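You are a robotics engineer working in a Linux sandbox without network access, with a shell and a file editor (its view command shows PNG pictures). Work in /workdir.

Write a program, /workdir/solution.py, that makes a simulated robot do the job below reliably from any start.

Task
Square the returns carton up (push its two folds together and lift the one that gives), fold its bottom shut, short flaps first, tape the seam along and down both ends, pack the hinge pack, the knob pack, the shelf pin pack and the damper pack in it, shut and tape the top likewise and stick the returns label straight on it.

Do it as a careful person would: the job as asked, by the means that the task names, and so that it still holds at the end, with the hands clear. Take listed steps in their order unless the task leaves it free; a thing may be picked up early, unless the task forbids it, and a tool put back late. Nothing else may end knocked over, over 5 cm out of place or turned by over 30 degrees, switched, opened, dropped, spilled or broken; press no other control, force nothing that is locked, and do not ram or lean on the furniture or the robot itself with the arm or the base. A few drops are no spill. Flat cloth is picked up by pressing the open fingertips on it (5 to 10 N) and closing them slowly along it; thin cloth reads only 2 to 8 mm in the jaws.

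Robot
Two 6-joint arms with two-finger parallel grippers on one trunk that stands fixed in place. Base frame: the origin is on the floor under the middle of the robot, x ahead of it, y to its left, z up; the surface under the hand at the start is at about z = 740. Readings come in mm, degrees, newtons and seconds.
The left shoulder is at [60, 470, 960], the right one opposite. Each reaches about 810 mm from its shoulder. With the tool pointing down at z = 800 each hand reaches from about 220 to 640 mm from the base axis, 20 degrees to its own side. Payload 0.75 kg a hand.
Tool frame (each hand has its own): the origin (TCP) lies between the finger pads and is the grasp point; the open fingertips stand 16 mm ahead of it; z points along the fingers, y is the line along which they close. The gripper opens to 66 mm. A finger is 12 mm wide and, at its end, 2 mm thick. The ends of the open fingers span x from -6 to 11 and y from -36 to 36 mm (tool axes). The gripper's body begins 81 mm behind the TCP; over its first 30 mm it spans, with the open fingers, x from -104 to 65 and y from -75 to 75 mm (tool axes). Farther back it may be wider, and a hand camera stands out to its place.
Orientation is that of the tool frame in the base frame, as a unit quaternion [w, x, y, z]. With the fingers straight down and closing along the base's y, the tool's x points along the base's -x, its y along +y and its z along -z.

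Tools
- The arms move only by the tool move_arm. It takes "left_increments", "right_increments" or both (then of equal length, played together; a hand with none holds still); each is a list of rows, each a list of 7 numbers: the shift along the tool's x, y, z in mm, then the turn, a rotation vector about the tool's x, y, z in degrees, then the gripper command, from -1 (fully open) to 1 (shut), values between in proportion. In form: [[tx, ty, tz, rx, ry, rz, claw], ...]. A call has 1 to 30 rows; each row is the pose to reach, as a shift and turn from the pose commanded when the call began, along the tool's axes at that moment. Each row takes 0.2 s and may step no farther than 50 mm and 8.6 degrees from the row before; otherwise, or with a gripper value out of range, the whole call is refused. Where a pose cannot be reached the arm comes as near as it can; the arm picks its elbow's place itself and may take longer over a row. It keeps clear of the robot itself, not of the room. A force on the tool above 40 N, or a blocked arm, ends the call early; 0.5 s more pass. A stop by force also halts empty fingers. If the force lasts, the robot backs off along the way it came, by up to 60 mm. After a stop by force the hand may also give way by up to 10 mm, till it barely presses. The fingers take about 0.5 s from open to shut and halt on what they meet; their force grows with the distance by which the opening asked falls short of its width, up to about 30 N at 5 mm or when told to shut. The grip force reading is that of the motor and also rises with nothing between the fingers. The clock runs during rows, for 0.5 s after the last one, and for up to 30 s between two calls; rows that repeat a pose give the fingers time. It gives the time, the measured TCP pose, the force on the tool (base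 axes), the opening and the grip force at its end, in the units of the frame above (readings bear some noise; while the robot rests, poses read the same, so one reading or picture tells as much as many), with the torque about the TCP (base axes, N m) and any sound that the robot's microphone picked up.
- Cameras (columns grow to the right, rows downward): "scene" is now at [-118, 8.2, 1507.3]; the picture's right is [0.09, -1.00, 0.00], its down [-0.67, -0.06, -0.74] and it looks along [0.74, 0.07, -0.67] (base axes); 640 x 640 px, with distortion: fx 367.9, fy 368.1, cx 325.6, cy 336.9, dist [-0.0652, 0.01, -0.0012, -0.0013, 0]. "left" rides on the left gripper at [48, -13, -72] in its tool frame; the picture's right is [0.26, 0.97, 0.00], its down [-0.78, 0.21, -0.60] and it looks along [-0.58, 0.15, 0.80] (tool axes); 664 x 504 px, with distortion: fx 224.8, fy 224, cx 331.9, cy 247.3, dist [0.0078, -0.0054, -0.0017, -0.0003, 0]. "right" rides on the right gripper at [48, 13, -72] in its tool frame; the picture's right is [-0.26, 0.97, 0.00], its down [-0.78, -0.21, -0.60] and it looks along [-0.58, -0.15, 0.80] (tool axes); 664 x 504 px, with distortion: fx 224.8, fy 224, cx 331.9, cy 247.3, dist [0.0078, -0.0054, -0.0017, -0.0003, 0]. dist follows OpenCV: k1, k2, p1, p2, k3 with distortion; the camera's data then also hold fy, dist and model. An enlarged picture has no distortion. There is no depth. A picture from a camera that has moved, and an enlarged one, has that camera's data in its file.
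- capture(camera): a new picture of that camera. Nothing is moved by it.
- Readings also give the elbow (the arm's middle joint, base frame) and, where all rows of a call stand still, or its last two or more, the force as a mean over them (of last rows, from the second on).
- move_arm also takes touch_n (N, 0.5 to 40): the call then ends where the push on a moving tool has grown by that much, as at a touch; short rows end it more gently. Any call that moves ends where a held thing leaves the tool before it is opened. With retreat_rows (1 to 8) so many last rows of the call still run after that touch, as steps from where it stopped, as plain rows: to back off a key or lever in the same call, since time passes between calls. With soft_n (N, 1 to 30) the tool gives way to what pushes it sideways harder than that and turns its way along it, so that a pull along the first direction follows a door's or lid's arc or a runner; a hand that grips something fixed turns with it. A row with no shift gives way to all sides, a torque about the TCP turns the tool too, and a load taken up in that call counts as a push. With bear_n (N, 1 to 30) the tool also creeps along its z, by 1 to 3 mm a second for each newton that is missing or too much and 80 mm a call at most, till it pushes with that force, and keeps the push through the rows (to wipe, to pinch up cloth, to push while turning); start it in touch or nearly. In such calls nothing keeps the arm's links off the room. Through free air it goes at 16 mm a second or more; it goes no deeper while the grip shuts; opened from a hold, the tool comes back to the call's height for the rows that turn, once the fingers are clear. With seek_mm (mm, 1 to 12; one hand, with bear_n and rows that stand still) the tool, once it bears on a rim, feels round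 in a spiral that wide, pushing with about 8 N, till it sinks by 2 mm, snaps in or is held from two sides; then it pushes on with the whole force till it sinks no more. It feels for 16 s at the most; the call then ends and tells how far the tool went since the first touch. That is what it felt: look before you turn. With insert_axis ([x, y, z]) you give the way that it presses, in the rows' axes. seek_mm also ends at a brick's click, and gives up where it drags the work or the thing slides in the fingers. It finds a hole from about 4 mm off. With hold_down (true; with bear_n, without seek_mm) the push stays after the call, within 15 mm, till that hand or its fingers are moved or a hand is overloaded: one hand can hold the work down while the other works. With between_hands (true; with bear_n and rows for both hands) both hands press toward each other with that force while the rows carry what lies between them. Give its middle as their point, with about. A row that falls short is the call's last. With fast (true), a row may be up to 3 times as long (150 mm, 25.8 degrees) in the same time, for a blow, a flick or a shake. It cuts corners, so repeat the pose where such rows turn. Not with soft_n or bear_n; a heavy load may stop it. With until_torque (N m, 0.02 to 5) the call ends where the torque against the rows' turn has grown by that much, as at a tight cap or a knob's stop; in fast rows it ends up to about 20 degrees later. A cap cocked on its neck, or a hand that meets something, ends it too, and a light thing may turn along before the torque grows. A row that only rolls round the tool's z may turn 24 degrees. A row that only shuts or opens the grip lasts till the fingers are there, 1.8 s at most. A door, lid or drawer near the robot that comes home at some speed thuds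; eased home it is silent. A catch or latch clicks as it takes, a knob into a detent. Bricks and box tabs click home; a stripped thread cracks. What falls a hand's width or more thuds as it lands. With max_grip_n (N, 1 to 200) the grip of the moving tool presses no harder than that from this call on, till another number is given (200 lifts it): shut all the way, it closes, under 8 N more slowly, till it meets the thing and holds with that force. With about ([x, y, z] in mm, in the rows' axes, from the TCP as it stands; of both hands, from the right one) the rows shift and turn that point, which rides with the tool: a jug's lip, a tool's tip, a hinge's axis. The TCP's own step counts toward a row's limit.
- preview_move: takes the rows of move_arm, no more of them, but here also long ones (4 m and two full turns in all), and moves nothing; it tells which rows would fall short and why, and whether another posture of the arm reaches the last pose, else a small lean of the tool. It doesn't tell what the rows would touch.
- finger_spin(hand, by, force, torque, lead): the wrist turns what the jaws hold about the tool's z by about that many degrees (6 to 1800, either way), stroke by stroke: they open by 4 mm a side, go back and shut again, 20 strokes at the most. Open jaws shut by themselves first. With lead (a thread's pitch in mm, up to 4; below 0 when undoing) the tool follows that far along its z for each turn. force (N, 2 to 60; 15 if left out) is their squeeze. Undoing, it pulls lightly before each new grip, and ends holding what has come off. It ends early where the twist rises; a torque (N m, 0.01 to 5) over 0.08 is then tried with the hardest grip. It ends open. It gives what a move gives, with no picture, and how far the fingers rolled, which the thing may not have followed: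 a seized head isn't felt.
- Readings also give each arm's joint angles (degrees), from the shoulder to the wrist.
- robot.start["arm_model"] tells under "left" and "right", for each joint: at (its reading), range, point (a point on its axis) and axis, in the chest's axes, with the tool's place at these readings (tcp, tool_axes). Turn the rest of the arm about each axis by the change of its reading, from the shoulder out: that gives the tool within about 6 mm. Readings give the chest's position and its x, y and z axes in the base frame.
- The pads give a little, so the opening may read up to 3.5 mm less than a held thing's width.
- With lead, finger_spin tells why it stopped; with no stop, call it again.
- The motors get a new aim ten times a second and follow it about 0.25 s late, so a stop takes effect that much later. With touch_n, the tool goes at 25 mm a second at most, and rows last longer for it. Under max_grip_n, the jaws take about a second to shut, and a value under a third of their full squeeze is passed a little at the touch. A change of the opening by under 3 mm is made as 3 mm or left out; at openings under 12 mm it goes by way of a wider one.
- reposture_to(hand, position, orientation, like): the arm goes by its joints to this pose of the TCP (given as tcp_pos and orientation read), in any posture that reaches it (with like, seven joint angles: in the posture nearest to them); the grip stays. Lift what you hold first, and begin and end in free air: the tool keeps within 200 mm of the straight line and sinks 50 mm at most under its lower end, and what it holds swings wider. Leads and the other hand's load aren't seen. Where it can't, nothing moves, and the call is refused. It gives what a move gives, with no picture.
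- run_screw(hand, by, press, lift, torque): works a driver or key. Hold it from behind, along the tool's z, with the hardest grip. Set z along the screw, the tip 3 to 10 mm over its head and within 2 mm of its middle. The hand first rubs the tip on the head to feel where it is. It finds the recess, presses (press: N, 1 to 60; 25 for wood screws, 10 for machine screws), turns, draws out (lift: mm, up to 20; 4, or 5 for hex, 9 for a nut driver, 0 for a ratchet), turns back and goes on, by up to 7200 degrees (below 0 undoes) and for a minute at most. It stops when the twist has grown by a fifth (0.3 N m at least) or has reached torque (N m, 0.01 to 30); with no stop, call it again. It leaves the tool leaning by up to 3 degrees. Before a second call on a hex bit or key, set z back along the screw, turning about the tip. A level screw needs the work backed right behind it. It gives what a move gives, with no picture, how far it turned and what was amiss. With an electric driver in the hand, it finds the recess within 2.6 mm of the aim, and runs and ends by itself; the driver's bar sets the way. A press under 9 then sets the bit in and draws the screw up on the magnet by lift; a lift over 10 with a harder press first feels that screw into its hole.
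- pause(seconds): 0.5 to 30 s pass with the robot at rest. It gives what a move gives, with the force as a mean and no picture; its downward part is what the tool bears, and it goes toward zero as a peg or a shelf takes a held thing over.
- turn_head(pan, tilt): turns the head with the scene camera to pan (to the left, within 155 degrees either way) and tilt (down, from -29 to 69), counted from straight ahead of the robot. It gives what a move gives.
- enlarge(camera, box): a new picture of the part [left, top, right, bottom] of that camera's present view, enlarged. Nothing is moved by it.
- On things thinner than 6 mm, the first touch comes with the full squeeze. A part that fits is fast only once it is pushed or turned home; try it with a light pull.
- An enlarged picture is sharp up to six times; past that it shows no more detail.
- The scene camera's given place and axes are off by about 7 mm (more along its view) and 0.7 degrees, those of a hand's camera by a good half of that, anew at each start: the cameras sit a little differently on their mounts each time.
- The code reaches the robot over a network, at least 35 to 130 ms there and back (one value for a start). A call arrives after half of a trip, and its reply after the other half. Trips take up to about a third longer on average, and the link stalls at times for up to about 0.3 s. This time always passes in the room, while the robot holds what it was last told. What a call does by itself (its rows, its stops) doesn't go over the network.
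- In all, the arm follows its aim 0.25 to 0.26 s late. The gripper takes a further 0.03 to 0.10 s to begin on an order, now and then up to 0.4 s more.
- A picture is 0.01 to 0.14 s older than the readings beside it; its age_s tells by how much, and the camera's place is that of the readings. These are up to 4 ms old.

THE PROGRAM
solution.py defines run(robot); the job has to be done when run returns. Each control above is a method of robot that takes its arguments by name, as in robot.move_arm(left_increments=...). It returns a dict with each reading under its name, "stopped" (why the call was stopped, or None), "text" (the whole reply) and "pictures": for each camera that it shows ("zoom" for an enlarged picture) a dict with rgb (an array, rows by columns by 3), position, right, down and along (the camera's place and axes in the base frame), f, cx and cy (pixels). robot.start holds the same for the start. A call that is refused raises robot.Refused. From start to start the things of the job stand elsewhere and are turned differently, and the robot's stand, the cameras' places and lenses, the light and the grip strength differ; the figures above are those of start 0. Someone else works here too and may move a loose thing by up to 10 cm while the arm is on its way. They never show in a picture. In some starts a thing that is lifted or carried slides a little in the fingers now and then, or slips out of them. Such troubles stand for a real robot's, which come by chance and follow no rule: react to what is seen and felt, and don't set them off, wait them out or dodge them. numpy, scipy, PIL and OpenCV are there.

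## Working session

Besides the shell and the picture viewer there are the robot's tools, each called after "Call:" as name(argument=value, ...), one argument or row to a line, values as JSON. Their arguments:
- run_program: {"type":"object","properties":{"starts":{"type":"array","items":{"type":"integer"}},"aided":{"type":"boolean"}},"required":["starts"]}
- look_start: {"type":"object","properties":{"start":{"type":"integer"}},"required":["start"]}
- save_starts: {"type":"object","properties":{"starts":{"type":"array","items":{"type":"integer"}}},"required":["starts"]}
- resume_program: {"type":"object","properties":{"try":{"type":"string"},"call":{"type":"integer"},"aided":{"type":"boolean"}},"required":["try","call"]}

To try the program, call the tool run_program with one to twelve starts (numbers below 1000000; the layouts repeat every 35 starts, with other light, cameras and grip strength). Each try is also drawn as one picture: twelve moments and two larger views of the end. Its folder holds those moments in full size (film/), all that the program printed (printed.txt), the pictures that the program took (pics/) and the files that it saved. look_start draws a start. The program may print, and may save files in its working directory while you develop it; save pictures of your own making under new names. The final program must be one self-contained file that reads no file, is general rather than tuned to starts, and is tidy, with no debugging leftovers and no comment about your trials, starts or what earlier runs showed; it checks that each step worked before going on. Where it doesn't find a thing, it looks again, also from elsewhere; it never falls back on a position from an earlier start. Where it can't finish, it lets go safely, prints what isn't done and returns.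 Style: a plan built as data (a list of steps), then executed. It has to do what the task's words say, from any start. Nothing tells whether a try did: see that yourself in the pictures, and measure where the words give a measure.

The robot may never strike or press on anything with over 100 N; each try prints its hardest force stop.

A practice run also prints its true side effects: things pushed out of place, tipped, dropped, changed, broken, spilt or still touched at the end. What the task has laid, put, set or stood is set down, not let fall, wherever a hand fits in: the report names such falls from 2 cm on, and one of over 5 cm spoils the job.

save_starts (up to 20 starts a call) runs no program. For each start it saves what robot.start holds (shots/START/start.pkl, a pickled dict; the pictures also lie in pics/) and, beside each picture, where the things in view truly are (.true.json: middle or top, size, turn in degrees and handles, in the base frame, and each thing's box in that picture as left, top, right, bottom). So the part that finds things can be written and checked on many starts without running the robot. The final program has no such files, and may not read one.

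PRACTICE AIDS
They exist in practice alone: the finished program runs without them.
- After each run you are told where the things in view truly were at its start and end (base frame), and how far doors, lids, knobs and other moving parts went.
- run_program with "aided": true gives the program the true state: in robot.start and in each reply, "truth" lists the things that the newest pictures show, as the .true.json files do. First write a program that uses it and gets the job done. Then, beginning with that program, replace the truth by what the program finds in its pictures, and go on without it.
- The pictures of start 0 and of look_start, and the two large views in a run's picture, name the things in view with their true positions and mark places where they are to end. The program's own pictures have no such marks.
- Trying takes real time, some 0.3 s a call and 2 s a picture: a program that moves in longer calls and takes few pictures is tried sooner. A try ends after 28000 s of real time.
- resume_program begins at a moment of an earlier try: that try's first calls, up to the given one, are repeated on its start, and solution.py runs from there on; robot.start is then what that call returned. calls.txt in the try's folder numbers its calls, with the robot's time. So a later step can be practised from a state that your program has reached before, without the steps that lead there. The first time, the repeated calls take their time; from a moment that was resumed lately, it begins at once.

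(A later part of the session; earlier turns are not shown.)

```bash
cd /workdir && cat prog/00_geometry.py prog/10_arm.py prog/40_rig.py
```

```text
"""Erects, tapes, packs, closes and labels a returns carton with two soft arms.

Lengths are in mm, angles in degrees and forces in N; places are in the base
frame unless a name says otherwise.  The job is the list of steps in PLAN, at
the end of the file.
"""
import cv2
import numpy as np
from scipy.optimize import least_squares
from scipy.spatial.transform import Rotation


class Trouble(Exception):
    """A step did not have the effect that it should have."""


class Unreachable(Trouble):
    """An arm cannot take a pose, or finds no clear way to it."""


# ------------------------------------------------------------------ geometry

X, Y, Z = np.eye(3)
TABLE = 740.0
CUBE = np.array([(x, y, z) for x in (-.5, .5) for y in (-.5, .5) for z in (-.5, .5)])


def vec(*numbers):
    return np.array(numbers, float)


def norm(v):
    return np.linalg.norm(v, axis=-1)


def unit(v):
    return np.asarray(v, float) / norm(v)


def sin(degrees):
    return np.sin(np.radians(degrees))


def cos(degrees):
    return np.cos(np.radians(degrees))


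def angle_of(x, y):
    return np.degrees(np.arctan2(y, x))


def wrap(degrees, period=360):
    return (degrees + period / 2) % period - period / 2


def turn(rotation_vector):
    """Rotation matrix of a rotation vector."""
    return cv2.Rodrigues(np.radians(np.asarray(rotation_vector, float)))[0]


def turn_of(matrix):
    """Rotation vector of a rotation matrix."""
    return np.degrees(Rotation.from_matrix(matrix).as_rotvec())


def axes(z, x=None, y=None):
    """Rotation matrix with this z axis, and its x or y axis as near as can be to the one given."""
    z = unit(z)
    x = unit(np.cross(np.cross(z, x) if y is None else y, z))
    return np.column_stack([x, np.cross(z, x), z])


class Pose:
    """A place p and a rotation R.  pose @ other chains poses, pose @ points maps points."""

    def __init__(self, p=(0, 0, 0), R=np.eye(3)):
        self.p, self.R = np.array(p, float), np.array(R, float)

    def __matmul__(self, other):
        if isinstance(other, Pose):
            return Pose(self @ other.p, self.R @ other.R)
        return self.p + np.asarray(other, float) @ self.R.T

    def __add__(self, shift):
        return Pose(self.p + shift, self.R)

    def __sub__(self, shift):
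        return Pose(self.p - shift, self.R)

    @property
    def inverse(self):
        return Pose(-self.p @ self.R, self.R.T)

    @property
    def yaw(self):
        return angle_of(*self.R[:2, 0])

    def nudged(self, change):
        """Shifted by change[:3] and turned by change[3:], in its own axes."""
        return self @ Pose(change[:3], turn(change[3:]))

    def slid(self, change):
        """Shifted by change[:2] over the table and turned by change[2] about the vertical."""
        return Pose(self.p + (change[0], change[1], 0), turn(change[2] * Z) @ self.R)

    def swung(self, rotation_vector, about):
        """Turned about an axis through the point `about`."""
        R = turn(rotation_vector)
        return Pose(about + R @ (self.p - about), R @ self.R)

    def toward(self, other, share):
        return Pose(self.p + share * (other.p - self.p), self.R @ turn(share * turn_of(self.R.T @ other.R)))


def placing(point, at, R):
    """The pose with rotation R that brings its own `point` to the place `at`."""
    return Pose(np.asarray(at, float) - R @ np.asarray(point, float), R)


def block(centre, size):
    """Corners of a box."""
    return np.asarray(centre, float) + CUBE * size


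def drum(centre, radius, height, sides=24):
    """Corners of a prism that stands for an upright cylinder."""
    around = np.arange(sides) * 360 / sides
    rim = radius * np.column_stack([cos(around), sin(around), 0 * around])
    return np.asarray(centre, float) + np.vstack([rim - Z * height / 2, rim + Z * height / 2])


def box_distance(box, points):
    """Signed distance of points from a box, given as (pose of its middle, size)."""
    pose, size = box
    beyond = np.abs((points - pose.p) @ pose.R) - np.asarray(size) / 2
    return norm(np.maximum(beyond, 0)) + np.minimum(beyond.max(-1), 0)
# ---------------------------------------------------------------------- arms

HANDS = ("left", "right")
OPEN = 66.0
TIP = vec(3, 0, 15.5)  # the end of the shut fingers, in the tool frame
LINKS = [vec(0, 0, 0), vec(59.55, 0, 300), vec(0, 0, 200), vec(0, 0, 100), vec(0, 0, 104.7), vec(0, 0, 95.1)]
LIMITS = np.array([(-175, 175), (-104, 70), (16, 178), (-175, 175), (-105, 126), (-175, 175)], float)
LINK_WEIGHTS = [(1, vec(21, 0, 226), 7.7), (2, vec(0, 0, 106), 3.1), (3, vec(0, 0, 51), 4.0),
                (4, vec(0, 0, 47), 1.1), (5, vec(-12, 0, -15), 5.9)]
STIFFNESS = vec(1.08, 4.7, 4.0, 1.35, 1.5, 0.5)  # N m for each degree that a joint is off its aim
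REST = vec(0, -15, 95, 0, 90, 0)  # a posture that leaves the table free


def joint_turns(axis, degrees):
    """Rotation matrices about the y or z axis for an array of angles."""
    i, j = (0, 1) if axis == 2 else (2, 0)
    R = np.zeros(np.shape(degrees) + (3, 3))
    R[..., axis, axis] = 1
    R[..., i, i] = R[..., j, j] = cos(degrees)
    R[..., j, i] = sin(degrees)
    R[..., i, j] = -R[..., j, i]
    return R


class Arm:
    """One arm: its kinematics, what its readings are off by, and what it was last told.

    Joint angles are always as the motors read them; poses are where the tool truly is.
    """

    def __init__(self, name):
        self.name = name
        self.side = 1 if name == "right" else -1
        self.shoulder = vec(60, -470 * self.side, 960)
        self.error = np.zeros(12)  # joint zeros, then shift and turn of the shoulder
        self.camera = None  # pose of the hand's camera in the tool frame
        self.joints = REST  # as last read
        self.goal = REST  # where they should be
        self.aim = REST  # what the motors were told, to get them there
        self.drift = np.zeros(6)  # the way that each joint last went, from -1 to 1
        self.effort = np.zeros(6)  # joint torques with which the tool is pressing
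        self.opening = OPEN
        self.load = None  # (weight, its place in the tool frame)
        self.carried = np.zeros((0, 4))  # balls around what the hand holds, in the tool frame

    def chain(self, q):
        """Joint places (the last is the TCP), joint axes and link rotations for postures q."""
        places, joint_axes, links = [self.shoulder + 0 * q[..., :3]], [], []
        R = np.eye(3)
        for k, axis in enumerate((2, 1, 1, 2, 1, 2)):
            sign = self.side if axis == 2 else 1
            R = R @ joint_turns(axis, sign * q[..., k])
            joint_axes.append(sign * R[..., axis])
            links.append(R)
            places.append(places[-1] + R @ LINKS[k])
        return np.array(places), np.array(joint_axes), links

    def nominal(self, q):
        places, _, links = self.chain(q)
        return Pose(places[-1], links[-1])

    def footing(self, error):
        return placing(self.shoulder, self.shoulder + error[6:9], turn(error[9:]))

    def pose_at(self, q, error=None):
        error = self.error if error is None else error
        return self.footing(error) @ self.nominal(q + error[:6])

    @property
    def pose(self):
        return self.pose_at(self.joints)

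    @property
    def target(self):
        return self.pose_at(self.goal)

    def nominal_postures(self, pose):
        """The two wrist postures that give a pose; none if it is too far off."""
        wrist = pose.p - pose.R[:, 2] * (LINKS[4][2] + LINKS[5][2]) - self.shoulder
        upper, fore, span = norm(LINKS[1]), LINKS[2][2] + LINKS[3][2], norm(wrist)
        if not 20 < span < upper + fore:
            return []
        crook = angle_of(LINKS[1][2], LINKS[1][0])
        waist = angle_of(*wrist[:2])
        lift = np.degrees(np.arccos((upper ** 2 + span ** 2 - fore ** 2) / (2 * upper * span)))
        shoulder = angle_of(wrist[2], norm(wrist[:2])) - lift - crook
        elbow = 180 + crook - np.degrees(np.arccos((upper ** 2 + fore ** 2 - span ** 2) / (2 * upper * fore)))
        M = (turn(waist * Z) @ turn((shoulder + elbow) * Y)).T @ pose.R
        roll, spin = angle_of(M[0, 2], M[1, 2]), angle_of(-M[2, 0], M[2, 1])
        bend = angle_of(M[2, 2], norm(M[:2, 2]))
        return [vec(self.side * waist, shoulder, elbow, self.side * wrap(roll + flip), sign * bend,
                    self.side * wrap(spin + flip)) for flip, sign in ((0, 1), (180, -1))]

    def postures(self, pose, margin=3):
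        """The postures within the joints' ranges that bring the tool to a pose."""
        found = [q - self.error[:6] for q in self.nominal_postures(self.footing(self.error).inverse @ pose)]
        return [q for q in found if np.all((q > LIMITS[:, 0] + margin) & (q < LIMITS[:, 1] - margin))]

    def posture(self, pose, near):
        found = self.postures(pose)
        if not found:
            raise Unreachable(f"the {self.name} hand cannot reach {pose.p.round()}")
        return min(found, key=lambda q: np.abs(q - near).sum())

    def track(self, q, poses):
        """Postures, close together, that take the tool from posture q straight through the poses."""
        way = [q]
        for pose in poses:
            start = self.pose_at(way[-1])
            count = int(max(norm(pose.p - start.p) / 12, norm(turn_of(start.R.T @ pose.R)) / 4)) + 1
            for k in range(count):
                way.append(self.posture(start.toward(pose, (k + 1) / count), way[-1]))
                if np.abs(way[-1] - way[-2]).max() > 35:
                    raise Unreachable(f"the {self.name} wrist would have to flip on the way")
        return np.array(way)

    def torques(self, q, force, at):
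        """Joint torques of a force on the tool point `at`."""
        places, joint_axes, links = self.chain(q)
        return np.cross(joint_axes, places[-1] + links[-1] @ at - places[:-1]) @ force / 1000

    def lag(self, q, drift):
        """How far weight and friction keep the joints off their aim."""
        places, joint_axes, links = self.chain(q)
        own = np.zeros(6)
        for k, point, weight in LINK_WEIGHTS:
            lever = np.cross(joint_axes, places[k] + links[k] @ point - places[:-1])
            own[:k + 1] -= weight * lever[:k + 1, 2] / 1000
        extra = self.torques(q, -self.load[0] * Z, self.load[1]) if self.load else np.zeros(6)
        sag = vec(0, .26, 0, 0, 0, 0) + vec(0, .12, .12, .75, .2, .5) * own + extra / STIFFNESS
        friction = vec(.12, .29, .1, .13, .12, .18) + vec(0, .08, .08, .15, .1, 0) * np.abs(own + extra)
        return sag - drift * friction

    def hand_balls(self, opening):
        """Balls (x, y, z, radius) that cover the hand and what it holds, in the tool frame."""
        fingers = [(x, side * (opening / 2 + y), z, r) for side in (-1, 1)
                   for x, y, z, r in ((3, 1, 11, 4.5), (2, 4, -2, 8), (0, 8, -19, 13), (0, 13, -40, 17), (0, 13, -65, 18))]
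        rail = [(x, y, -98, 18) for x in (-16, 16) for y in (-52, -26, 0, 26, 52)]
        rest = [(51, 13 * self.side, -76, 14), (-79, 0, -106, 29), (-45, 0, -115, 18),
                (0, 0, -135, 30), (0, 0, -168, 32), (0, 0, -200, 40)]
        return np.vstack([fingers + rail + rest, self.carried])

    def balls(self, q, opening=None):
        """Centres (for each posture in q) and radii of balls that cover the hand and the forearm."""
        places, _, links = self.chain(np.atleast_2d(q) + self.error[:6])
        hand = self.hand_balls(self.opening if opening is None else opening)
        along = np.linspace(0, .88, 8)[:, None]
        centres = np.concatenate([places[-1][:, None] + hand[:, :3] @ links[-1].transpose(0, 2, 1),
                                  places[2][:, None] * (1 - along) + places[4][:, None] * along], axis=1)
        return self.footing(self.error) @ centres, np.r_[hand[:, 3], np.full(len(along), 36)]


class Press:
    """A waypoint at which the tool's point `at` is also to press with a force."""

    def __init__(self, pose, force, at=TIP):
        self.pose, self.force, self.at = pose, np.asarray(force, float), at
# ----------------------------------------------------------------- the robot

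class Rig:
    """Moves the two arms through true poses and takes pictures with true camera poses."""

    def __init__(self, robot):
        self.robot = robot
        self.arms = {hand: Arm(hand) for hand in HANDS}
        self.left, self.right = self.arms["left"], self.arms["right"]
        self.obstacles = dict(FURNITURE)
        self.head_error = np.zeros(6)
        self.overview = None  # the last whole view of the scene camera
        self.balance = {}
        self.chance = np.random.default_rng(0)
        self.read(robot.start)
        for arm in self.arms.values():
            arm.goal = arm.aim = arm.joints

    def call(self, control, **arguments):
        reply = getattr(self.robot, control)(**arguments)
        self.read(reply)
        return reply

    def read(self, reply):
        if "left_tcp_pos" not in reply:
            return
        self.readings = {key: value for key, value in reply.items() if key != "pictures"}
        for hand, arm in self.arms.items():
            rough = np.delete(reply[hand + "_joint angles"], 2)
            told = Pose(reply[hand + "_tcp_pos"], Rotation.from_quat(np.roll(reply[hand + "_orientation"], -1)).as_matrix())
            finer = [q for q in arm.nominal_postures(told) if np.abs(q - rough).max() < .5]
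            arm.joints = (finer[0] + rough) / 2 if finer else rough

    def width(self, hand):
        return self.readings[hand + "_gripper_width"]

    # Moving

    def relax(self, hand):
        """Aims an arm at where it is, so that it presses on nothing and its aim is known exactly."""
        arm = self.arms[hand]
        arm.goal, arm.effort, arm.drift = arm.joints, np.zeros(6), np.zeros(6)
        arm.aim = arm.joints - arm.lag(arm.joints, arm.drift)
        pose = arm.nominal(arm.aim)
        try:
            self.call("reposture_to", hand=hand, position=pose.p.tolist(), like=np.insert(arm.aim, 2, 0).tolist(),
                      orientation=np.roll(Rotation.from_matrix(pose.R).as_quat(), 1).tolist())
        except self.robot.Refused:
            arm.aim = arm.joints

    def play(self, rows, **options):
        """Sends rows of motor aims to the arms.  Raises Trouble if the robot stops short."""
        arguments = {}
        for hand, aims in rows.items():
            arm = self.arms[hand]
            steps = [arm.nominal(arm.aim).inverse @ arm.nominal(aim) for aim in aims]
            claw = 1 - 2 * arm.opening / OPEN
            arguments[hand + "_increments"] = [np.r_[step.p, turn_of(step.R), claw].tolist() for step in steps]
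        reply = self.call("move_arm", **arguments, **options)
        reason = reply["stopped"] or next((key for key in reply if "out of reach" in key), None)
        for hand, aims in rows.items():
            self.arms[hand].aim = aims[-1]
            if reason:
                self.relax(hand)
        if reason:
            raise Trouble(f"a move ended early ({reason})")

    def move(self, speed=150, dwell=0, **paths):
        """Takes one or both hands through waypoints, in step with each other.

        A waypoint is a Pose or a Press, reached on a straight line, or a posture, reached by the joints.
        """
        paths = {hand: path if isinstance(path, list) else [path] for hand, path in paths.items()}
        states = {hand: [np.r_[self.arms[hand].goal, self.arms[hand].effort]] for hand in paths}
        for k in range(max(map(len, paths.values()))):
            legs = {hand: self.leg(self.arms[hand], states[hand][-1], path[min(k, len(path) - 1)])
                    for hand, path in paths.items()}
            shares = np.linspace(0, 1, max(map(len, legs.values())))[1:]
            for hand, leg in legs.items():
                states[hand] += list(resample(leg, np.linspace(0, 1, len(leg)), shares))
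        states = {hand: np.array(way) for hand, way in states.items()}
        clock = np.r_[0, np.cumsum(np.max([self.rows_for(self.arms[hand], way, speed)
                                           for hand, way in states.items()], axis=0))]
        calls = int(clock[-1] / (26 - dwell)) + 1
        for k in range(calls):
            times = clock[-1] / calls * (k + eased(clock[-1] / calls))
            rows = {hand: [self.aim_for(self.arms[hand], state) for state in resample(way, clock, times)]
                    for hand, way in states.items()}
            self.play({hand: aims + aims[-1:] * dwell * (k == calls - 1) for hand, aims in rows.items()})

    @staticmethod
    def leg(arm, state, waypoint):
        """Postures and pressing torques, side by side, from a state to a waypoint."""
        if isinstance(waypoint, np.ndarray):
            way = np.linspace(state[:6], waypoint, int(np.abs(waypoint - state[:6]).max() / 2) + 2)
        else:
            way = arm.track(state[:6], [waypoint.pose if isinstance(waypoint, Press) else waypoint])
        effort = arm.torques(way[-1], waypoint.force, waypoint.at) if isinstance(waypoint, Press) else np.zeros(6)
        return np.hstack([way, np.linspace(state[6:], effort, len(way))])

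    @staticmethod
    def rows_for(arm, states, speed):
        """How many rows of 0.2 s each step between states is to take."""
        aims = states[:, :6] + states[:, 6:] / STIFFNESS
        places, _, links = arm.chain(aims)
        turned = norm(turn_of(links[-1][:-1].transpose(0, 2, 1) @ links[-1][1:]))
        return np.max([norm(np.diff(places[-1], axis=0)) / min(speed / 5, 32), turned / min(speed / 12, 6.2),
                       np.abs(np.diff(aims, axis=0)).max(1) / 12], axis=0) + 1e-6

    @staticmethod
    def aim_for(arm, state):
        """The motor aim that brings the joints to a state against weight and friction."""
        arm.drift = np.clip(arm.drift + np.clip((state[:6] - arm.goal) / .15, -1.2, 1.2), -1, 1)
        arm.goal, arm.effort = state[:6], state[6:]
        aim = arm.goal - arm.lag(arm.goal, arm.drift) + arm.effort / STIFFNESS
        return np.clip(aim, LIMITS[:, 0] + .5, LIMITS[:, 1] - .5)

    def grip(self, force=200, **openings):
        """Sets the opening of one or both hands."""
        for hand, opening in openings.items():
            self.arms[hand].opening = opening
        self.play({hand: [self.arms[hand].aim] * 3 for hand in openings}, max_grip_n=force)

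    # Keeping clear

    def clearance(self, hand, postures, ignore=(), opening=None):
        """For each posture, the least distance of the arm from the obstacles and from the other arm."""
        centres, radii = self.arms[hand].balls(postures, opening)
        gaps = [box_distance(box, centres) for name, boxes in self.obstacles.items() if name not in ignore
                for box in boxes]
        for other in self.arms.values():
            if other.name != hand and other.name not in ignore:
                others, other_radii = other.balls(other.goal)
                gaps.append((norm(centres[:, :, None] - others[0]) - other_radii).min(-1) - 10)
        return (np.min(gaps, axis=0) - radii).min(-1)

    def way_is_clear(self, hand, corners, margin=28):
        """Whether a way through postures keeps a margin, or near its ends as much as they have."""
        way = np.vstack([np.linspace(a, b, int(np.abs(b - a).max() / 3) + 2) for a, b in zip(corners, corners[1:])])
        centres = self.arms[hand].balls(way)[0]
        gone = np.r_[0, np.cumsum(norm(np.diff(centres, axis=0)).max(1))]
        gaps = self.clearance(hand, way)
        needed = np.minimum(gaps[0] - 2 + .15 * gone, gaps[-1] - 2 + .15 * (gone[-1] - gone))
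        return np.all(gaps > np.minimum(needed, margin))

    def route(self, hand, end):
        """Postures that lead an arm clear of everything to the posture `end`."""
        arm = self.arms[hand]

        def raised(q, height):
            above = arm.postures(arm.pose_at(q) + height * Z)
            near = [p for p in above if np.abs(p - q).max() < 70]
            return near[0] if near else np.clip(q - vec(0, height / 8, 0, 0, 0, 0), *(LIMITS + (4, -4)).T)

        start = arm.goal
        vias = [[]] + [[raised(start, height), raised(end, height)] for height in (50, 100, 170, 250)]
        for spread in np.repeat((10, 20, 30, 45), 50):
            pair = [q + self.chance.normal(size=6) * spread * vec(.8, .7, .7, 1, 1, 1) - vec(.4, .6, 0, 0, 0, 0) * spread
                    for q in (start, end)]
            vias.append([np.clip(q, *(LIMITS + (4, -4)).T) for q in pair])
        for via in vias:
            if self.way_is_clear(hand, [start, *via, end]):
                return [*via, end]
        raise Unreachable(f"the {hand} arm has no clear way to {arm.pose_at(end).p.round()}")

    def posture_for(self, hand, poses):
        """A posture at the first pose from which the arm can go on through the others."""
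        arm = self.arms[hand]
        poses = [pose.pose if isinstance(pose, Press) else pose for pose in poses]
        for q in sorted(arm.postures(poses[0]), key=lambda q: abs(q[3]) + .3 * np.abs(q - arm.goal).max()):
            try:
                arm.track(q, poses[1:])
                return q
            except Unreachable:
                continue
        raise Unreachable(f"the {hand} hand cannot work at {poses[-1].p.round()}")

    def travel(self, hand, goal, then=()):
        """Takes a hand through free air to a posture, or to a pose from which it can follow `then`."""
        end = goal if isinstance(goal, np.ndarray) else self.posture_for(hand, [goal, *then])
        if np.abs(end - self.arms[hand].goal).max() > .05:
            self.move(speed=200, **{hand: self.route(hand, end)})

    # Looking

    def look(self, camera="scene", at=None, span=500):
        """A new view; with `at`, of the scene camera enlarged to show `span` mm around that place."""
        if at is None:
            view = View(self.call("capture", camera=camera)["pictures"][camera], self.balance.get(camera))
        else:
            whole = self.overview
            size = len(whole.value)
            half = min(span / 2 * whole.lens[0, 0] / (whole.pose.inverse @ at)[2], size / 2)
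            middle = np.clip(whole.pixels(at), half, size - half)
            box = [int(edge) for edge in np.r_[middle - half, middle + half]]
            view = View(self.call("enlarge", camera=camera, box=box)["pictures"]["zoom"], whole.balance)
        if camera == "scene":
            view.pose = view.told.nudged(self.head_error)
            self.overview = view if at is None else self.overview
        elif self.arms[camera].camera:
            view.pose = self.arms[camera].pose @ self.arms[camera].camera
        return view


def resample(rows, times, new_times):
    return np.column_stack([np.interp(new_times, times, column) for column in np.transpose(rows)])


def eased(rows):
    """Shares of a way that takes this many rows at full speed, with a gentle start and stop."""
    speeds = np.r_[.5, np.ones(int(np.ceil(max(rows - 1.3, 0)))), .55, .25]
    return np.cumsum(speeds) / speeds.sum()
```

```bash
cd /workdir && cat prog/20_vision.py prog/30_things.py prog/50_job.py dev/harness.py
```

```text
# -------------------------------------------------------------------- vision

COLOURS = {  # hue from, hue to, saturation from, saturation to; after white balance
    "card": (24, 38, .23, .6), "tape": (22, 35, .57, 1), "brown": (20, 38, .23, 1), "warm": (-12, 36, .36, 1),
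    "yellow": (37, 50, .4, 1), "red": (-12, 14, .36, 1), "green": (115, 150, .22, 1), "blue": (205, 226, .32, 1),
}


class View:
    """A picture with its camera.  Shapes are lists of convex solids, each an array of corners."""

    def __init__(self, picture, balance=None):
        frame = np.column_stack([picture["right"], picture["down"], picture["along"]])
        self.told = self.pose = Pose(picture["position"], Rotation.from_matrix(frame).as_matrix())
        self.lens = np.array([[picture["f"], 0, picture["cx"]],
                              [0, picture.get("fy", picture["f"]), picture["cy"]], [0, 0, 1]])
        self.distortion = np.array(picture.get("dist", np.zeros(5)), float)
        self.rgb = picture["rgb"]
        self.balance = self.grey() if balance is None else balance
        even = cv2.GaussianBlur((self.rgb / self.balance / 255).astype(np.float32), (0, 0), .7)
        self.hue, self.saturation, self.value = cv2.split(cv2.cvtColor(even, cv2.COLOR_RGB2HSV))
        self.masks = {}

    def grey(self):
        """The camera's colour cast, from the many grey pixels."""
        pixels = self.rgb.reshape(-1, 3)[::7].astype(float)
        level = pixels.mean(1)
        plain = (level > 60) & (pixels.max(1) < 250) & (np.ptp(pixels, axis=1) < .3 * level)
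        return np.median(pixels[plain] / level[plain, None], axis=0) if plain.sum() > 100 else np.ones(3)

    def mask(self, colour):
        """From 0 to 1 for each pixel: how far it has this colour."""
        if colour not in self.masks:
            if colour == "dark":
                found = (self.value < .27) & (self.saturation < .3) | (self.value < .1)
            else:
                first, last, pale, deep = COLOURS[colour]
                found = (((self.hue - first) % 360 < last - first) & (self.value > .1)
                         & (self.saturation > pale) & (self.saturation <= deep))
            self.masks[colour] = cv2.GaussianBlur(found.astype(np.float32), (0, 0), .8)
        return self.masks[colour]

    def pixels(self, points):
        seen = (np.asarray(points, float) - self.pose.p) @ self.pose.R
        depth = np.maximum(seen[..., 2], 5)
        x, y = seen[..., 0] / depth, seen[..., 1] / depth
        k1, k2, p1, p2, _ = self.distortion
        r2 = np.minimum(x * x + y * y, 3.5)
        gain = 1 + k1 * r2 + k2 * r2 ** 2
        bent = np.stack([x * gain + 2 * p1 * x * y + p2 * (r2 + 2 * x * x),
                         y * gain + p1 * (r2 + 2 * y * y) + 2 * p2 * x * y], -1)
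        return bent * self.lens.diagonal()[:2] + self.lens[:2, 2]

    def on_level(self, pixels, z):
        """Where the rays through these pixels meet the level z."""
        flat = cv2.undistortPoints(np.asarray(pixels, float).reshape(-1, 1, 2), self.lens, self.distortion)[:, 0]
        rays = np.column_stack([flat, np.ones(len(flat))]) @ self.pose.R.T
        return self.pose.p + rays * (z - self.pose.p[2]) / np.minimum(rays[:, 2:], -1e-3)

    @staticmethod
    def sample(image, pixels, outside=0.0):
        grid = np.clip(pixels, -1e4, 1e4).astype(np.float32).reshape(-1, pixels.shape[-2], 2)
        values = cv2.remap(image, grid[..., 0], grid[..., 1], cv2.INTER_LINEAR, borderValue=outside)
        return values.reshape(pixels.shape[:-1])

    def silhouette(self, shape):
        image = np.zeros(self.value.shape, np.uint8)
        for solid in shape:
            corners = np.round(np.clip(self.pixels(solid), -5000, 5000) * 8).astype(np.int32)
            cv2.fillConvexPoly(image, cv2.convexHull(corners), 1, shift=3)
        return image > 0

    def outline(self, shape, step):
        """Points on a shape's outline: (the two corners they lie between, share, pixel, outward normal)."""
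        corners = np.vstack(shape)
        at, depth = self.pixels(corners), (corners - self.pose.p) @ self.pose.R[:, 2]
        hulls, rows, first = [], [], 0
        for owner, solid in enumerate(shape):
            hull = first + cv2.convexHull(at[first:first + len(solid)].astype(np.float32), returnPoints=False).ravel()
            hulls.append(hull)
            first += len(solid)
            for a, b in zip(hull, np.roll(hull, -1)):
                count = min(int(norm(at[a] - at[b]) / step + .5), 60) if depth[hull].min() > 15 else 0
                rows += [(a, b, owner, (k + .5) / count) for k in range(count)]
        rows = np.array(rows).reshape(-1, 4)
        ends, owners, share = rows[:, :2].astype(int), rows[:, 2], rows[:, 3:]
        pixel = self.pixels(corners[ends[:, 0]] * (1 - share) + corners[ends[:, 1]] * share)
        edge = at[ends[:, 1]] - at[ends[:, 0]]
        normal = edge[:, ::-1] * (1, -1) / norm(edge)[:, None]
        free = np.all((pixel > 3) & (pixel < np.array(self.value.shape[::-1]) - 4), axis=1)
        slot = 7 * self.lens[0, 0] / depth[ends].mean(1)[:, None]
        for owner, hull in enumerate(hulls):
            side = np.roll(at[hull], -1, 0) - at[hull]
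            for beyond in (.5, slot):
                ray = (pixel + normal * beyond)[:, None] - at[hull]
                free &= (owners == owner) | np.any(ray[..., 0] * side[:, 1] >= ray[..., 1] * side[:, 0], axis=1)
        return ends[free], share[free], pixel[free], normal[free]

    def match(self, shape, colour, reach, step=6):
        """A shape's outline points, moved to the nearest edge of the colour; hidden ones are left out."""
        ends, share, pixel, normal = self.outline(shape, step)
        if not len(pixel):
            return ends, share, pixel, normal
        offsets = np.arange(-reach - 3, reach + 4.)
        line = pixel[:, None] + normal[:, None] * offsets[:, None]
        inside = self.sample(self.mask(colour), line)
        hidden = self.sample(self.mask("dark"), line + 4 * normal[:, None], 1.0)
        edge = (inside[:, 1:-6] > .5) & (inside[:, 3:-4] >= .5) & (inside[:, 4:-3] < .5) & (inside[:, 7:] < .5)
        row, column = np.arange(len(pixel)), np.argmin(np.where(edge, np.abs(offsets[3:-4] + .5), 1e9), axis=1)
        good = edge[row, column] & (hidden[row, column + 3] < .3)
        before, after = inside[row, column + 3], inside[row, column + 4]
        offset = offsets[column + 3] + (before - .5) / np.maximum(before - after, 1e-3)
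        return ends[good], share[good], (pixel + normal * offset[:, None])[good], normal[good]

    def misfit(self, shape, match):
        """Distances in pixels between a shape's outline and the edges matched to it."""
        ends, share, pixel, normal = match
        corners = np.vstack(shape)
        return ((self.pixels(corners[ends[:, 0]] * (1 - share) + corners[ends[:, 1]] * share) - pixel) * normal).sum(1)

    def blobs(self, colour, least=60):
        """Patches of a colour with their holes filled, the largest first."""
        found = cv2.morphologyEx((self.mask(colour) > .5).astype(np.uint8), cv2.MORPH_CLOSE, np.ones((3, 3)))
        outlines = cv2.findContours(found, cv2.RETR_EXTERNAL, cv2.CHAIN_APPROX_SIMPLE)[0]
        return [cv2.drawContours(np.zeros_like(found), [outline], 0, 1, -1) > 0
                for outline in sorted(outlines, key=cv2.contourArea, reverse=True)[:12]
                if cv2.contourArea(outline) > least]


def fit_outlines(sights, spread, reaches=(16, 10, 6, 3), start=None):
    """Finds the numbers x for which the shapes lie on the edges that the pictures show.

    sights(x) lists (view, shape, colour) and may also move the views' cameras;
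    spread tells how far from 0 each number is expected to be.
    Gives x, the number of edge points that fit, and how uncertain each number is.
    """
    spread = np.asarray(spread, float)
    x = np.zeros(len(spread)) if start is None else start
    for reach in reaches:
        matches = [view.match(shape, colour, reach) for view, shape, colour in sights(x)]
        scale = reach / 3

        def errors(trial):
            gaps = [view.misfit(shape, match) for (view, shape, _), match in zip(sights(trial), matches)]
            gaps = np.concatenate(gaps) / scale
            return np.r_[np.sign(gaps) * np.sqrt(np.log1p(gaps ** 2)), trial / spread]

        result = least_squares(errors, x, x_scale=spread, max_nfev=6, method="trf")
        x = result.x
    doubt = np.sqrt(np.linalg.inv(result.jac.T @ result.jac).diagonal())
    return x, int(np.sum(np.abs(result.fun[:-len(x)]) < 1)), doubt


def moved(pose, shape):
    return [pose @ solid for solid in shape]


def find_on_table(view, shape, colour, rest, yaws, seed=None, anchor=(0, 0, 0)):
    """The pose of a thing that lies as `rest` does, but anywhere on the table; None if it isn't seen.

    Each patch of the colour `seed` is tried as the place of the thing's point `anchor`.
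    """
    dark, best = view.mask("dark") > .5, (.6, None)
    patches = view.blobs(colour)
    for blob in view.blobs(seed) if seed else patches:
        place = view.on_level(np.argwhere(blob).mean(0)[::-1], (rest @ anchor)[2])[0]
        if not (100 < place[0] < 800 and -900 < place[1] < 700):
            continue
        guesses = [placing(anchor, place, turn(yaw * Z) @ rest.R) for yaw in yaws]
        shadows = [view.silhouette(moved(guess, shape)) for guess in guesses]
        if not .15 < blob.sum() / max(shadows[0].sum(), 1) < 2.5:
            continue

        def overlap(shadow):
            seen = np.any([blob] + [p for p in patches if (p & shadow).sum() > .5 * p.sum()], axis=0)
            return (shadow & seen).sum() / ((shadow | seen).sum() - .7 * (shadow & dark & ~seen).sum())

        guess = guesses[np.argmax([overlap(shadow) for shadow in shadows])]
        wide = int(np.clip(np.sqrt(blob.sum()) / 5, 6, 40))
        change = fit_outlines(lambda x: [(view, moved(guess.slid(x), shape), colour)], (40, 40, 30),
                              (wide, wide, wide // 2, 4, 3))[0]
        score = overlap(view.silhouette(moved(guess.slid(change), shape)))
        if score > best[0]:
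            best = score, guess.slid(change)
    return best[1]
# -------------------------------------------------------------------- things

# The carton's frame: origin in its middle, x along the long walls, z toward the end that is worked on.
LENGTH, WIDTH, HEIGHT, CARD, FLAP = 240.0, 170.0, 101.0, 3.6, 86.5
FLAT = 2.0  # the angle between the walls of the flat carton
LYING = axes(-X, x=-Y)  # on a long wall, with its bottom toward the robot

PACKS = {  # colour, size
    "hinge pack": ("blue", vec(95, 55, 38)),
    "knob pack": ("green", vec(80, 50, 36)),
    "shelf pin pack": ("yellow", vec(65, 45, 30)),
    "damper pack": ("red", vec(75, 45, 32)),
}

# The gun's frame: origin in the roller's middle, x from the handle to the nose, z along the roller.
ROLLER, ROLL = 12.0, 54.3  # radii
ROLL_AT, HANDLE_AT, HANDLE = vec(-104.7, 60.3, 0), vec(-229.8, 33.3, 0), vec(129.4, 20.4, 30.6)
GUN_SHAPE = [np.vstack([block(HANDLE_AT, HANDLE - 5 * (1 - e)) for e in np.eye(3)]), drum(ROLL_AT, ROLL, 48)]
GUN_LEVEL = TABLE + 29

LABEL = vec(114, 76, .4)  # its x runs from the free end into the feeder
LABEL_LEVEL = TABLE + 75

FINGER = np.array([(-1.4, 0, 15.2), (8, 0, 15.2), (-1.4, 2, 15.2), (8, 2, 15.2),
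                   (-14.3, 3.2, -22), (12, 3.2, -22), (-10, 17.6, -22), (15.8, 17.6, -22)]) + Y * OPEN / 2

FURNITURE = {
    "table": [(Pose((600, 0, TABLE - 100)), (1200, 2400, 200))],
    "stand": [(Pose((-130, 0, 770)), (610, 1400, 100))] + [(Pose((40, y, 880)), (190, 170, 200)) for y in (470, -470)],
}


def carton_shape(corner=90.0, upper=(0, 0, 0, 0), lower=(0, 0, 0, 0)):
    """Walls and flaps.  The walls go round from the one at -y; a flap's angle is 90 when it is shut."""
    slant = vec(cos(corner), sin(corner), 0)
    folds = [(a * LENGTH * X + b * WIDTH * slant) / 2 for a, b in ((-1, -1), (1, -1), (1, 1), (-1, 1))]
    shape = []
    for k, (start, end) in enumerate(zip(folds, folds[1:] + folds[:1])):
        wall = Pose((start + end) / 2, axes(Z, x=end - start)) @ Pose(-Y * CARD / 2)
        length, height = norm(end - start), HEIGHT - 2 * CARD * (k % 2)
        shape.append(wall @ block((0, 0, 0), (length, CARD, height)))
        for up, fold in ((1, upper[k]), (-1, lower[k])):
            hinge = wall @ Pose(up * Z * height / 2, turn(-up * fold * X))
            shape.append(hinge @ block(up * Z * FLAP / 2, (length - 6, CARD, FLAP)))
    return shape


def lying_level(corner):
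    """Height of the middle of a carton that lies on a long wall."""
    return TABLE + CARD + WIDTH / 2 * sin(corner)


LOOKS = {  # how find_on_table knows each thing
    "carton": dict(shape=carton_shape(FLAT), colour="card", rest=Pose(Z * lying_level(FLAT), LYING),
                   yaws=range(-80, 81, 10)),
    "tape gun": dict(shape=GUN_SHAPE, colour="warm", rest=Pose(Z * GUN_LEVEL), yaws=range(0, 360, 8),
                     seed="tape", anchor=ROLL_AT),
    **{name: dict(shape=[block((0, 0, 0), size)], colour=colour, rest=Pose(Z * (TABLE + size[2] / 2)),
                  yaws=range(0, 180, 15)) for name, (colour, size) in PACKS.items()},
}

BULKS = {  # boxes (middle, size) that cover each thing, in its own frame
    "tape gun": [(ROLL_AT, (104, 52, 54)), (ROLL_AT, (52, 104, 54)), (ROLL_AT, (82, 82, 54)),
                 (HANDLE_AT, HANDLE), ((-25, 12, 0), (80, 52, 54))],
    "label": [((26, 0, -37.5), (122, 124, 76)), ((0, 0, -3), (116, 84, 8))],
    **{name: [((0, 0, 0), size)] for name, (_, size) in PACKS.items()},
}
# ------------------------------------------------------------------- the job

class Job:
    """The robot and what is known of the things on the table."""

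    def __init__(self, robot):
        self.rig = Rig(robot)
        self.places = {}

    def note(self, name, pose):
        self.places[name] = pose
        self.rig.obstacles[name] = [(pose @ Pose(middle), size) for middle, size in BULKS[name]]

# ======================================================= development harness
import base64, builtins, json, os, pickle, sys, time, traceback, types, zlib
from PIL import Image
np.set_printoptions(precision=1, suppress=True, linewidth=220)
_mod = types.ModuleType('sol'); sys.modules['sol'] = _mod
for _n, _c in list(globals().items()):
    if isinstance(_c, type) and _c.__module__ == Pose.__module__ and _n != 'Pose':
        _c.__module__ = 'sol'; setattr(_mod, _n, _c)
Pose.__module__ = 'sol'; _mod.Pose = Pose
Rig.__getstate__ = lambda s: {k: v for k, v in s.__dict__.items() if k != 'robot'}
View.__getstate__ = lambda s: {**{k: v for k, v in s.__dict__.items() if k in ('told', 'pose', 'lens', 'distortion', 'balance')}, 'value': np.zeros((len(s.value), 0))}
def log(*a):
    with open('log.txt', 'a') as f: builtins.print(*a, file=f)
class Spy:
    def __init__(s, robot, n=0):
        s.robot, s.n, s.start, s.Refused, s.t = robot, n, robot.start, robot.Refused, robot.start.get('t', 0)
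        s.truth = {t['name']: t for t in robot.start.get('truth', [])}; s.picture = None; s.keep = False
    def __getattr__(s, name):
        def call(**k):
            s.n += 1
            try: r = getattr(s.robot, name)(**k)
            except s.robot.Refused as e:
                log(f'#{s.n} REFUSED {name}: {str(e)[:200]}'); raise
            s.t = r.get('t', s.t)
            if 'truth' in r: s.truth = {t['name']: t for t in r['truth']}
            extra = [l for l in r['text'].split('\n') if l.strip() and not l.startswith(('t:', 'left_', 'right_', 'chest', 'head pan', 'right joints', 'left joints', 'stops so far'))]
            if extra and name not in ('capture', 'enlarge', 'turn_head'): log(f'#{s.n} {name}:', *[e[:200] for e in extra])
            for p in (r.get('pictures') or {}).values(): s.picture = p
            with open('calls.pkl', 'ab') as f: pickle.dump((s.n, name, k, {a: b for a, b in r.items() if a != 'pictures' or s.keep}), f)
            return r
        return call
def true_carton(T):
    """pose (z toward the carton's top) and corner angle"""
    g = lambda n: T.get('returns carton' + n)
    pts = {}
    for w, d in (('front', (0, -1)), ('back', (0, 1)), ('left', (-1, 0)), ('right', (1, 0))):
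        for e, u in (('top', 1), ('bottom', -1)):
            if g(f' {w} {e} flap'): pts[(d[0] * 121.8, d[1] * 86.8, u * (50.5 if d[1] else 46.9))] = g(f' {w} {e} flap')['pivot']
        t = g('' if w == 'front' else f' {w} wall')
        if t: pts[(d[0] * 121.8, d[1] * 86.8, 0)] = t['centre']
    if len(pts) < 4: return None
    A = np.array(list(pts)) * (-1, 1, 1); B = np.array(list(pts.values()), float)
    R = Rotation.align_vectors(B - B.mean(0), A - A.mean(0))[0].as_matrix()
    return Pose(B.mean(0) - R @ A.mean(0), R)
def tr(*names):
    T = SPY.truth
    log('    T', *[f"{''.join(w[:2] if w in('back',) else w[0] for w in k.split()[2:4])}={t['now']:.0f}" for k, t in sorted(T.items(), key=lambda kv: kv[0].split()[::-1]) if 'now' in t and abs(t['now']) > .5],
        *[f"| {k.split()[-2][:3]}{k.split()[-1][:3]} {np.array(t['centre']).astype(int)} y{t['yaw']:.0f} t{t['tilt']:.0f}" for k, t in T.items() if k in ('returns carton',) + names])
def st(note='', hands=HANDS):
    out = []
    for h in ([hands] if isinstance(hands, str) else hands):
        a = RIG.arms[h]
        out.append(f"{h[0]} {a.pose.p.round().astype(int)} e{(a.pose.p - a.target.p)} q{np.round(a.joints - a.goal, 1)} F{np.round(RIG.readings[h + '_ft_force']).astype(int)} w{RIG.width(h)}")
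    log(f'#{SPY.n} t{SPY.t:.0f} {note}:', ' ; '.join(out))
def pic(name, at=None, span=500, camera='scene'):
    if at is not None and RIG.overview is None: RIG.look()
    v = RIG.look(camera, None if at is None else np.array(at, float), span)
    Image.fromarray(v.rgb).save(name + '.png'); pickle.dump((SPY.picture, v.pose, RIG.arms, SPY.truth), open(name + '.pkl', 'wb'))
    return v
def mark(name):
    os.makedirs('marks', exist_ok=True); pickle.dump((SPY.n, JOB), open(f'mark_{name}.pkl', 'wb')); log(f'== mark {name} #{SPY.n} t{SPY.t:.0f}')
_leg = Rig.leg
def _checked_leg(arm, state, waypoint):
    way = _leg(arm, state, waypoint); c, r = arm.balls(way[:, :6])
    for name, boxes in RIG.obstacles.items():
        g = min([(box_distance(b, c) - r).min() for b in boxes], default=99)
        if g < (-5 if name == 'table' else 2) and name != 'carton': log(f'    !! #{SPY.n + 1} {arm.name} near {name}: {g:.0f}')
    return way
Rig.leg = staticmethod(_checked_leg)
_move = Rig.move
def _checked_move(s, *a, **k):
    out = _move(s, *a, **k); (c, r), (d, e) = s.left.balls(s.left.goal), s.right.balls(s.right.goal)
    g = (norm(c[0][:, None] - d[0]) - r[:, None] - e).min()
    if g < 5: log(f'    !! #{SPY.n} arms {g:.0f} apart')
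    return out
Rig.move = _checked_move
KNOWN = {'left': [.45, .4, -.35, -3.0, .45, -1.5, 0, -2, 1.7, .2, 0, -.45], 'right': [.4, -.35, .3, -1.9, 1.6, -1.3, 5.5, 1, -1.7, -.2, -.1, .4]}
def run(robot):
    global SPY, JOB, RIG
    if STATE:
        n, JOB = pickle.loads(zlib.decompress(base64.b64decode(STATE))); SPY = Spy(robot, n); JOB.rig.robot = SPY; JOB.rig.read(robot.start)
    else:
        SPY = Spy(robot); JOB = Job(SPY)
    RIG = JOB.rig
    try: experiment(JOB, RIG)
    except Exception:
        log(traceback.format_exc()[-1500:])
        try: pic('fail'); tr()
        except Exception: pass
```

Call:
resume_program(
  try="019_start0",
  call=29,
  aided=true,
)

```text
start 0: the program ran to its end; ended at 98 s after 17 calls; force stops 0; side effects: none; picture: runs/022_start0/film.png
truly, at the start (base frame, mm): returns carton middle [450.0, -65.0, 742.0], turned -90.0 degrees; hinge pack middle [348.0, 120.0, 759.0], turned -171.0 degrees; returns carton inside top [405.0, -65.0, 828.0], turned -90.0 degrees; knob pack middle [331.0, 227.0, 758.0], turned 142.0 degrees; shelf pin pack middle [495.0, 147.0, 755.0], turned -100.0 degrees; damper pack middle [528.0, 309.0, 756.0], turned 36.0 degrees; returns label middle [595.0, 180.0, 815.0], turned -90.0 degrees; returns carton front bottom flap middle [356.0, -65.0, 742.0], turned to 0.0 degrees (shut 90.0, open 0.0); returns carton left bottom flap middle [360.0, -30.0, 749.0], turned to 0.0 degrees (shut 90.0, open 0.0); returns carton back bottom flap middle [356.0, -235.0, 752.0], turned to 0.0 degrees (shut 90.0, open 0.0); label feeder middle [621.0, 180.0, 777.0], turned -90.0 degrees; returns carton left wall middle [450.0, -30.0, 749.0], turned to 2.0 degrees (shut 90.0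, open 0.0); returns carton back wall middle [450.0, -235.0, 752.0], turned to 178.0 degrees (shut 90.0, open 0.0); returns carton left top flap middle [540.0, -30.0, 749.0], turned to 0.0 degrees (shut 90.0, open 0.0); returns carton front top flap middle [544.0, -65.0, 742.0], turned to 0.0 degrees (shut 90.0, open 0.0); returns carton back top flap middle [544.0, -235.0, 752.0], turned to 0.0 degrees (shut 90.0, open 0.0)
truly, at the end (base frame, mm): returns carton middle [313.0, -55.0, 876.0], turned -86.0 degrees; hinge pack middle [348.0, 120.0, 759.0], turned -171.0 degrees; returns carton inside top [400.0, -50.0, 921.0], turned -86.0 degrees; knob pack middle [331.0, 227.0, 758.0], turned 142.0 degrees; shelf pin pack middle [495.0, 147.0, 755.0], turned -100.0 degrees; damper pack middle [528.0, 309.0, 756.0], turned 36.0 degrees; returns label middle [595.0, 180.0, 815.0], turned -90.0 degrees; returns carton right wall middle [407.0, -186.0, 876.0], turned to 80.0 degrees (shut 90.0, open 0.0); returns carton left wall middle [392.0, 57.0, 876.0], turned to 80.0 degrees (shut 90.0, open 0.0); returns carton right bottom flap middle [406.0, -186.0, 966.0], turned to -0.0 degrees (shut 90.0, open 0.0); returns carton left bottom flap middle [392.0, 57.0, 966.0], turned to -0.0 degrees (shut 90.0, open 0.0); returns carton right top flap middle [406.0, -186.0, 787.0], turned to -0.0 degrees (shut 90.0, open 0.0); returns carton left top flap middle [392.0, 57.0, 787.0], turned to -0.0 degrees (shut 90.0, open 0.0); returns carton back wall middle [486.0, -74.0, 876.0], turned to 100.0 degrees (shut 90.0, open 0.0); returns carton back bottom flap middle [486.0, -74.0, 970.0], turned to 0.2 degrees (shut 90.0, open 0.0); returns carton back top flap middle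 [486.0, -74.0, 783.0], turned to 0.1 degrees (shut 90.0, open 0.0)
truly, parts that move: returns carton front bottom flap turns from 90 (shut) to 0 (open) degrees: 0 at the start, 0 to 0.7 on the way, 0.4 at the end; returns carton left bottom flap turns from 90 (shut) to 0 (open) degrees: 0 at the start, 0 to 0 on the way, -0 at the end; returns carton back bottom flap turns from 90 (shut) to 0 (open) degrees: 0 at the start, 0 to 0.2 on the way, 0.2 at the end; returns carton left wall turns from 90 (shut) to 0 (open) degrees: 2 at the start, 2 to 117.5 on the way, 80 at the end; returns carton back wall turns from 90 (shut) to 0 (open) degrees: 178 at the start, 62.5 to 178 on the way, 100 at the end; returns carton left top flap turns from 90 (shut) to 0 (open) degrees: 0 at the start, 0 to 0 on the way, -0 at the end; returns carton front top flap turns from 90 (shut) to 0 (open) degrees: 0 at the start, 0 to 0.7 on the way, 0.7 at the end; returns carton back top flap turns from 90 (shut) to 0 (open) degrees: 0 at the start, 0 to 0.1 on the way, 0.1 at the end
```

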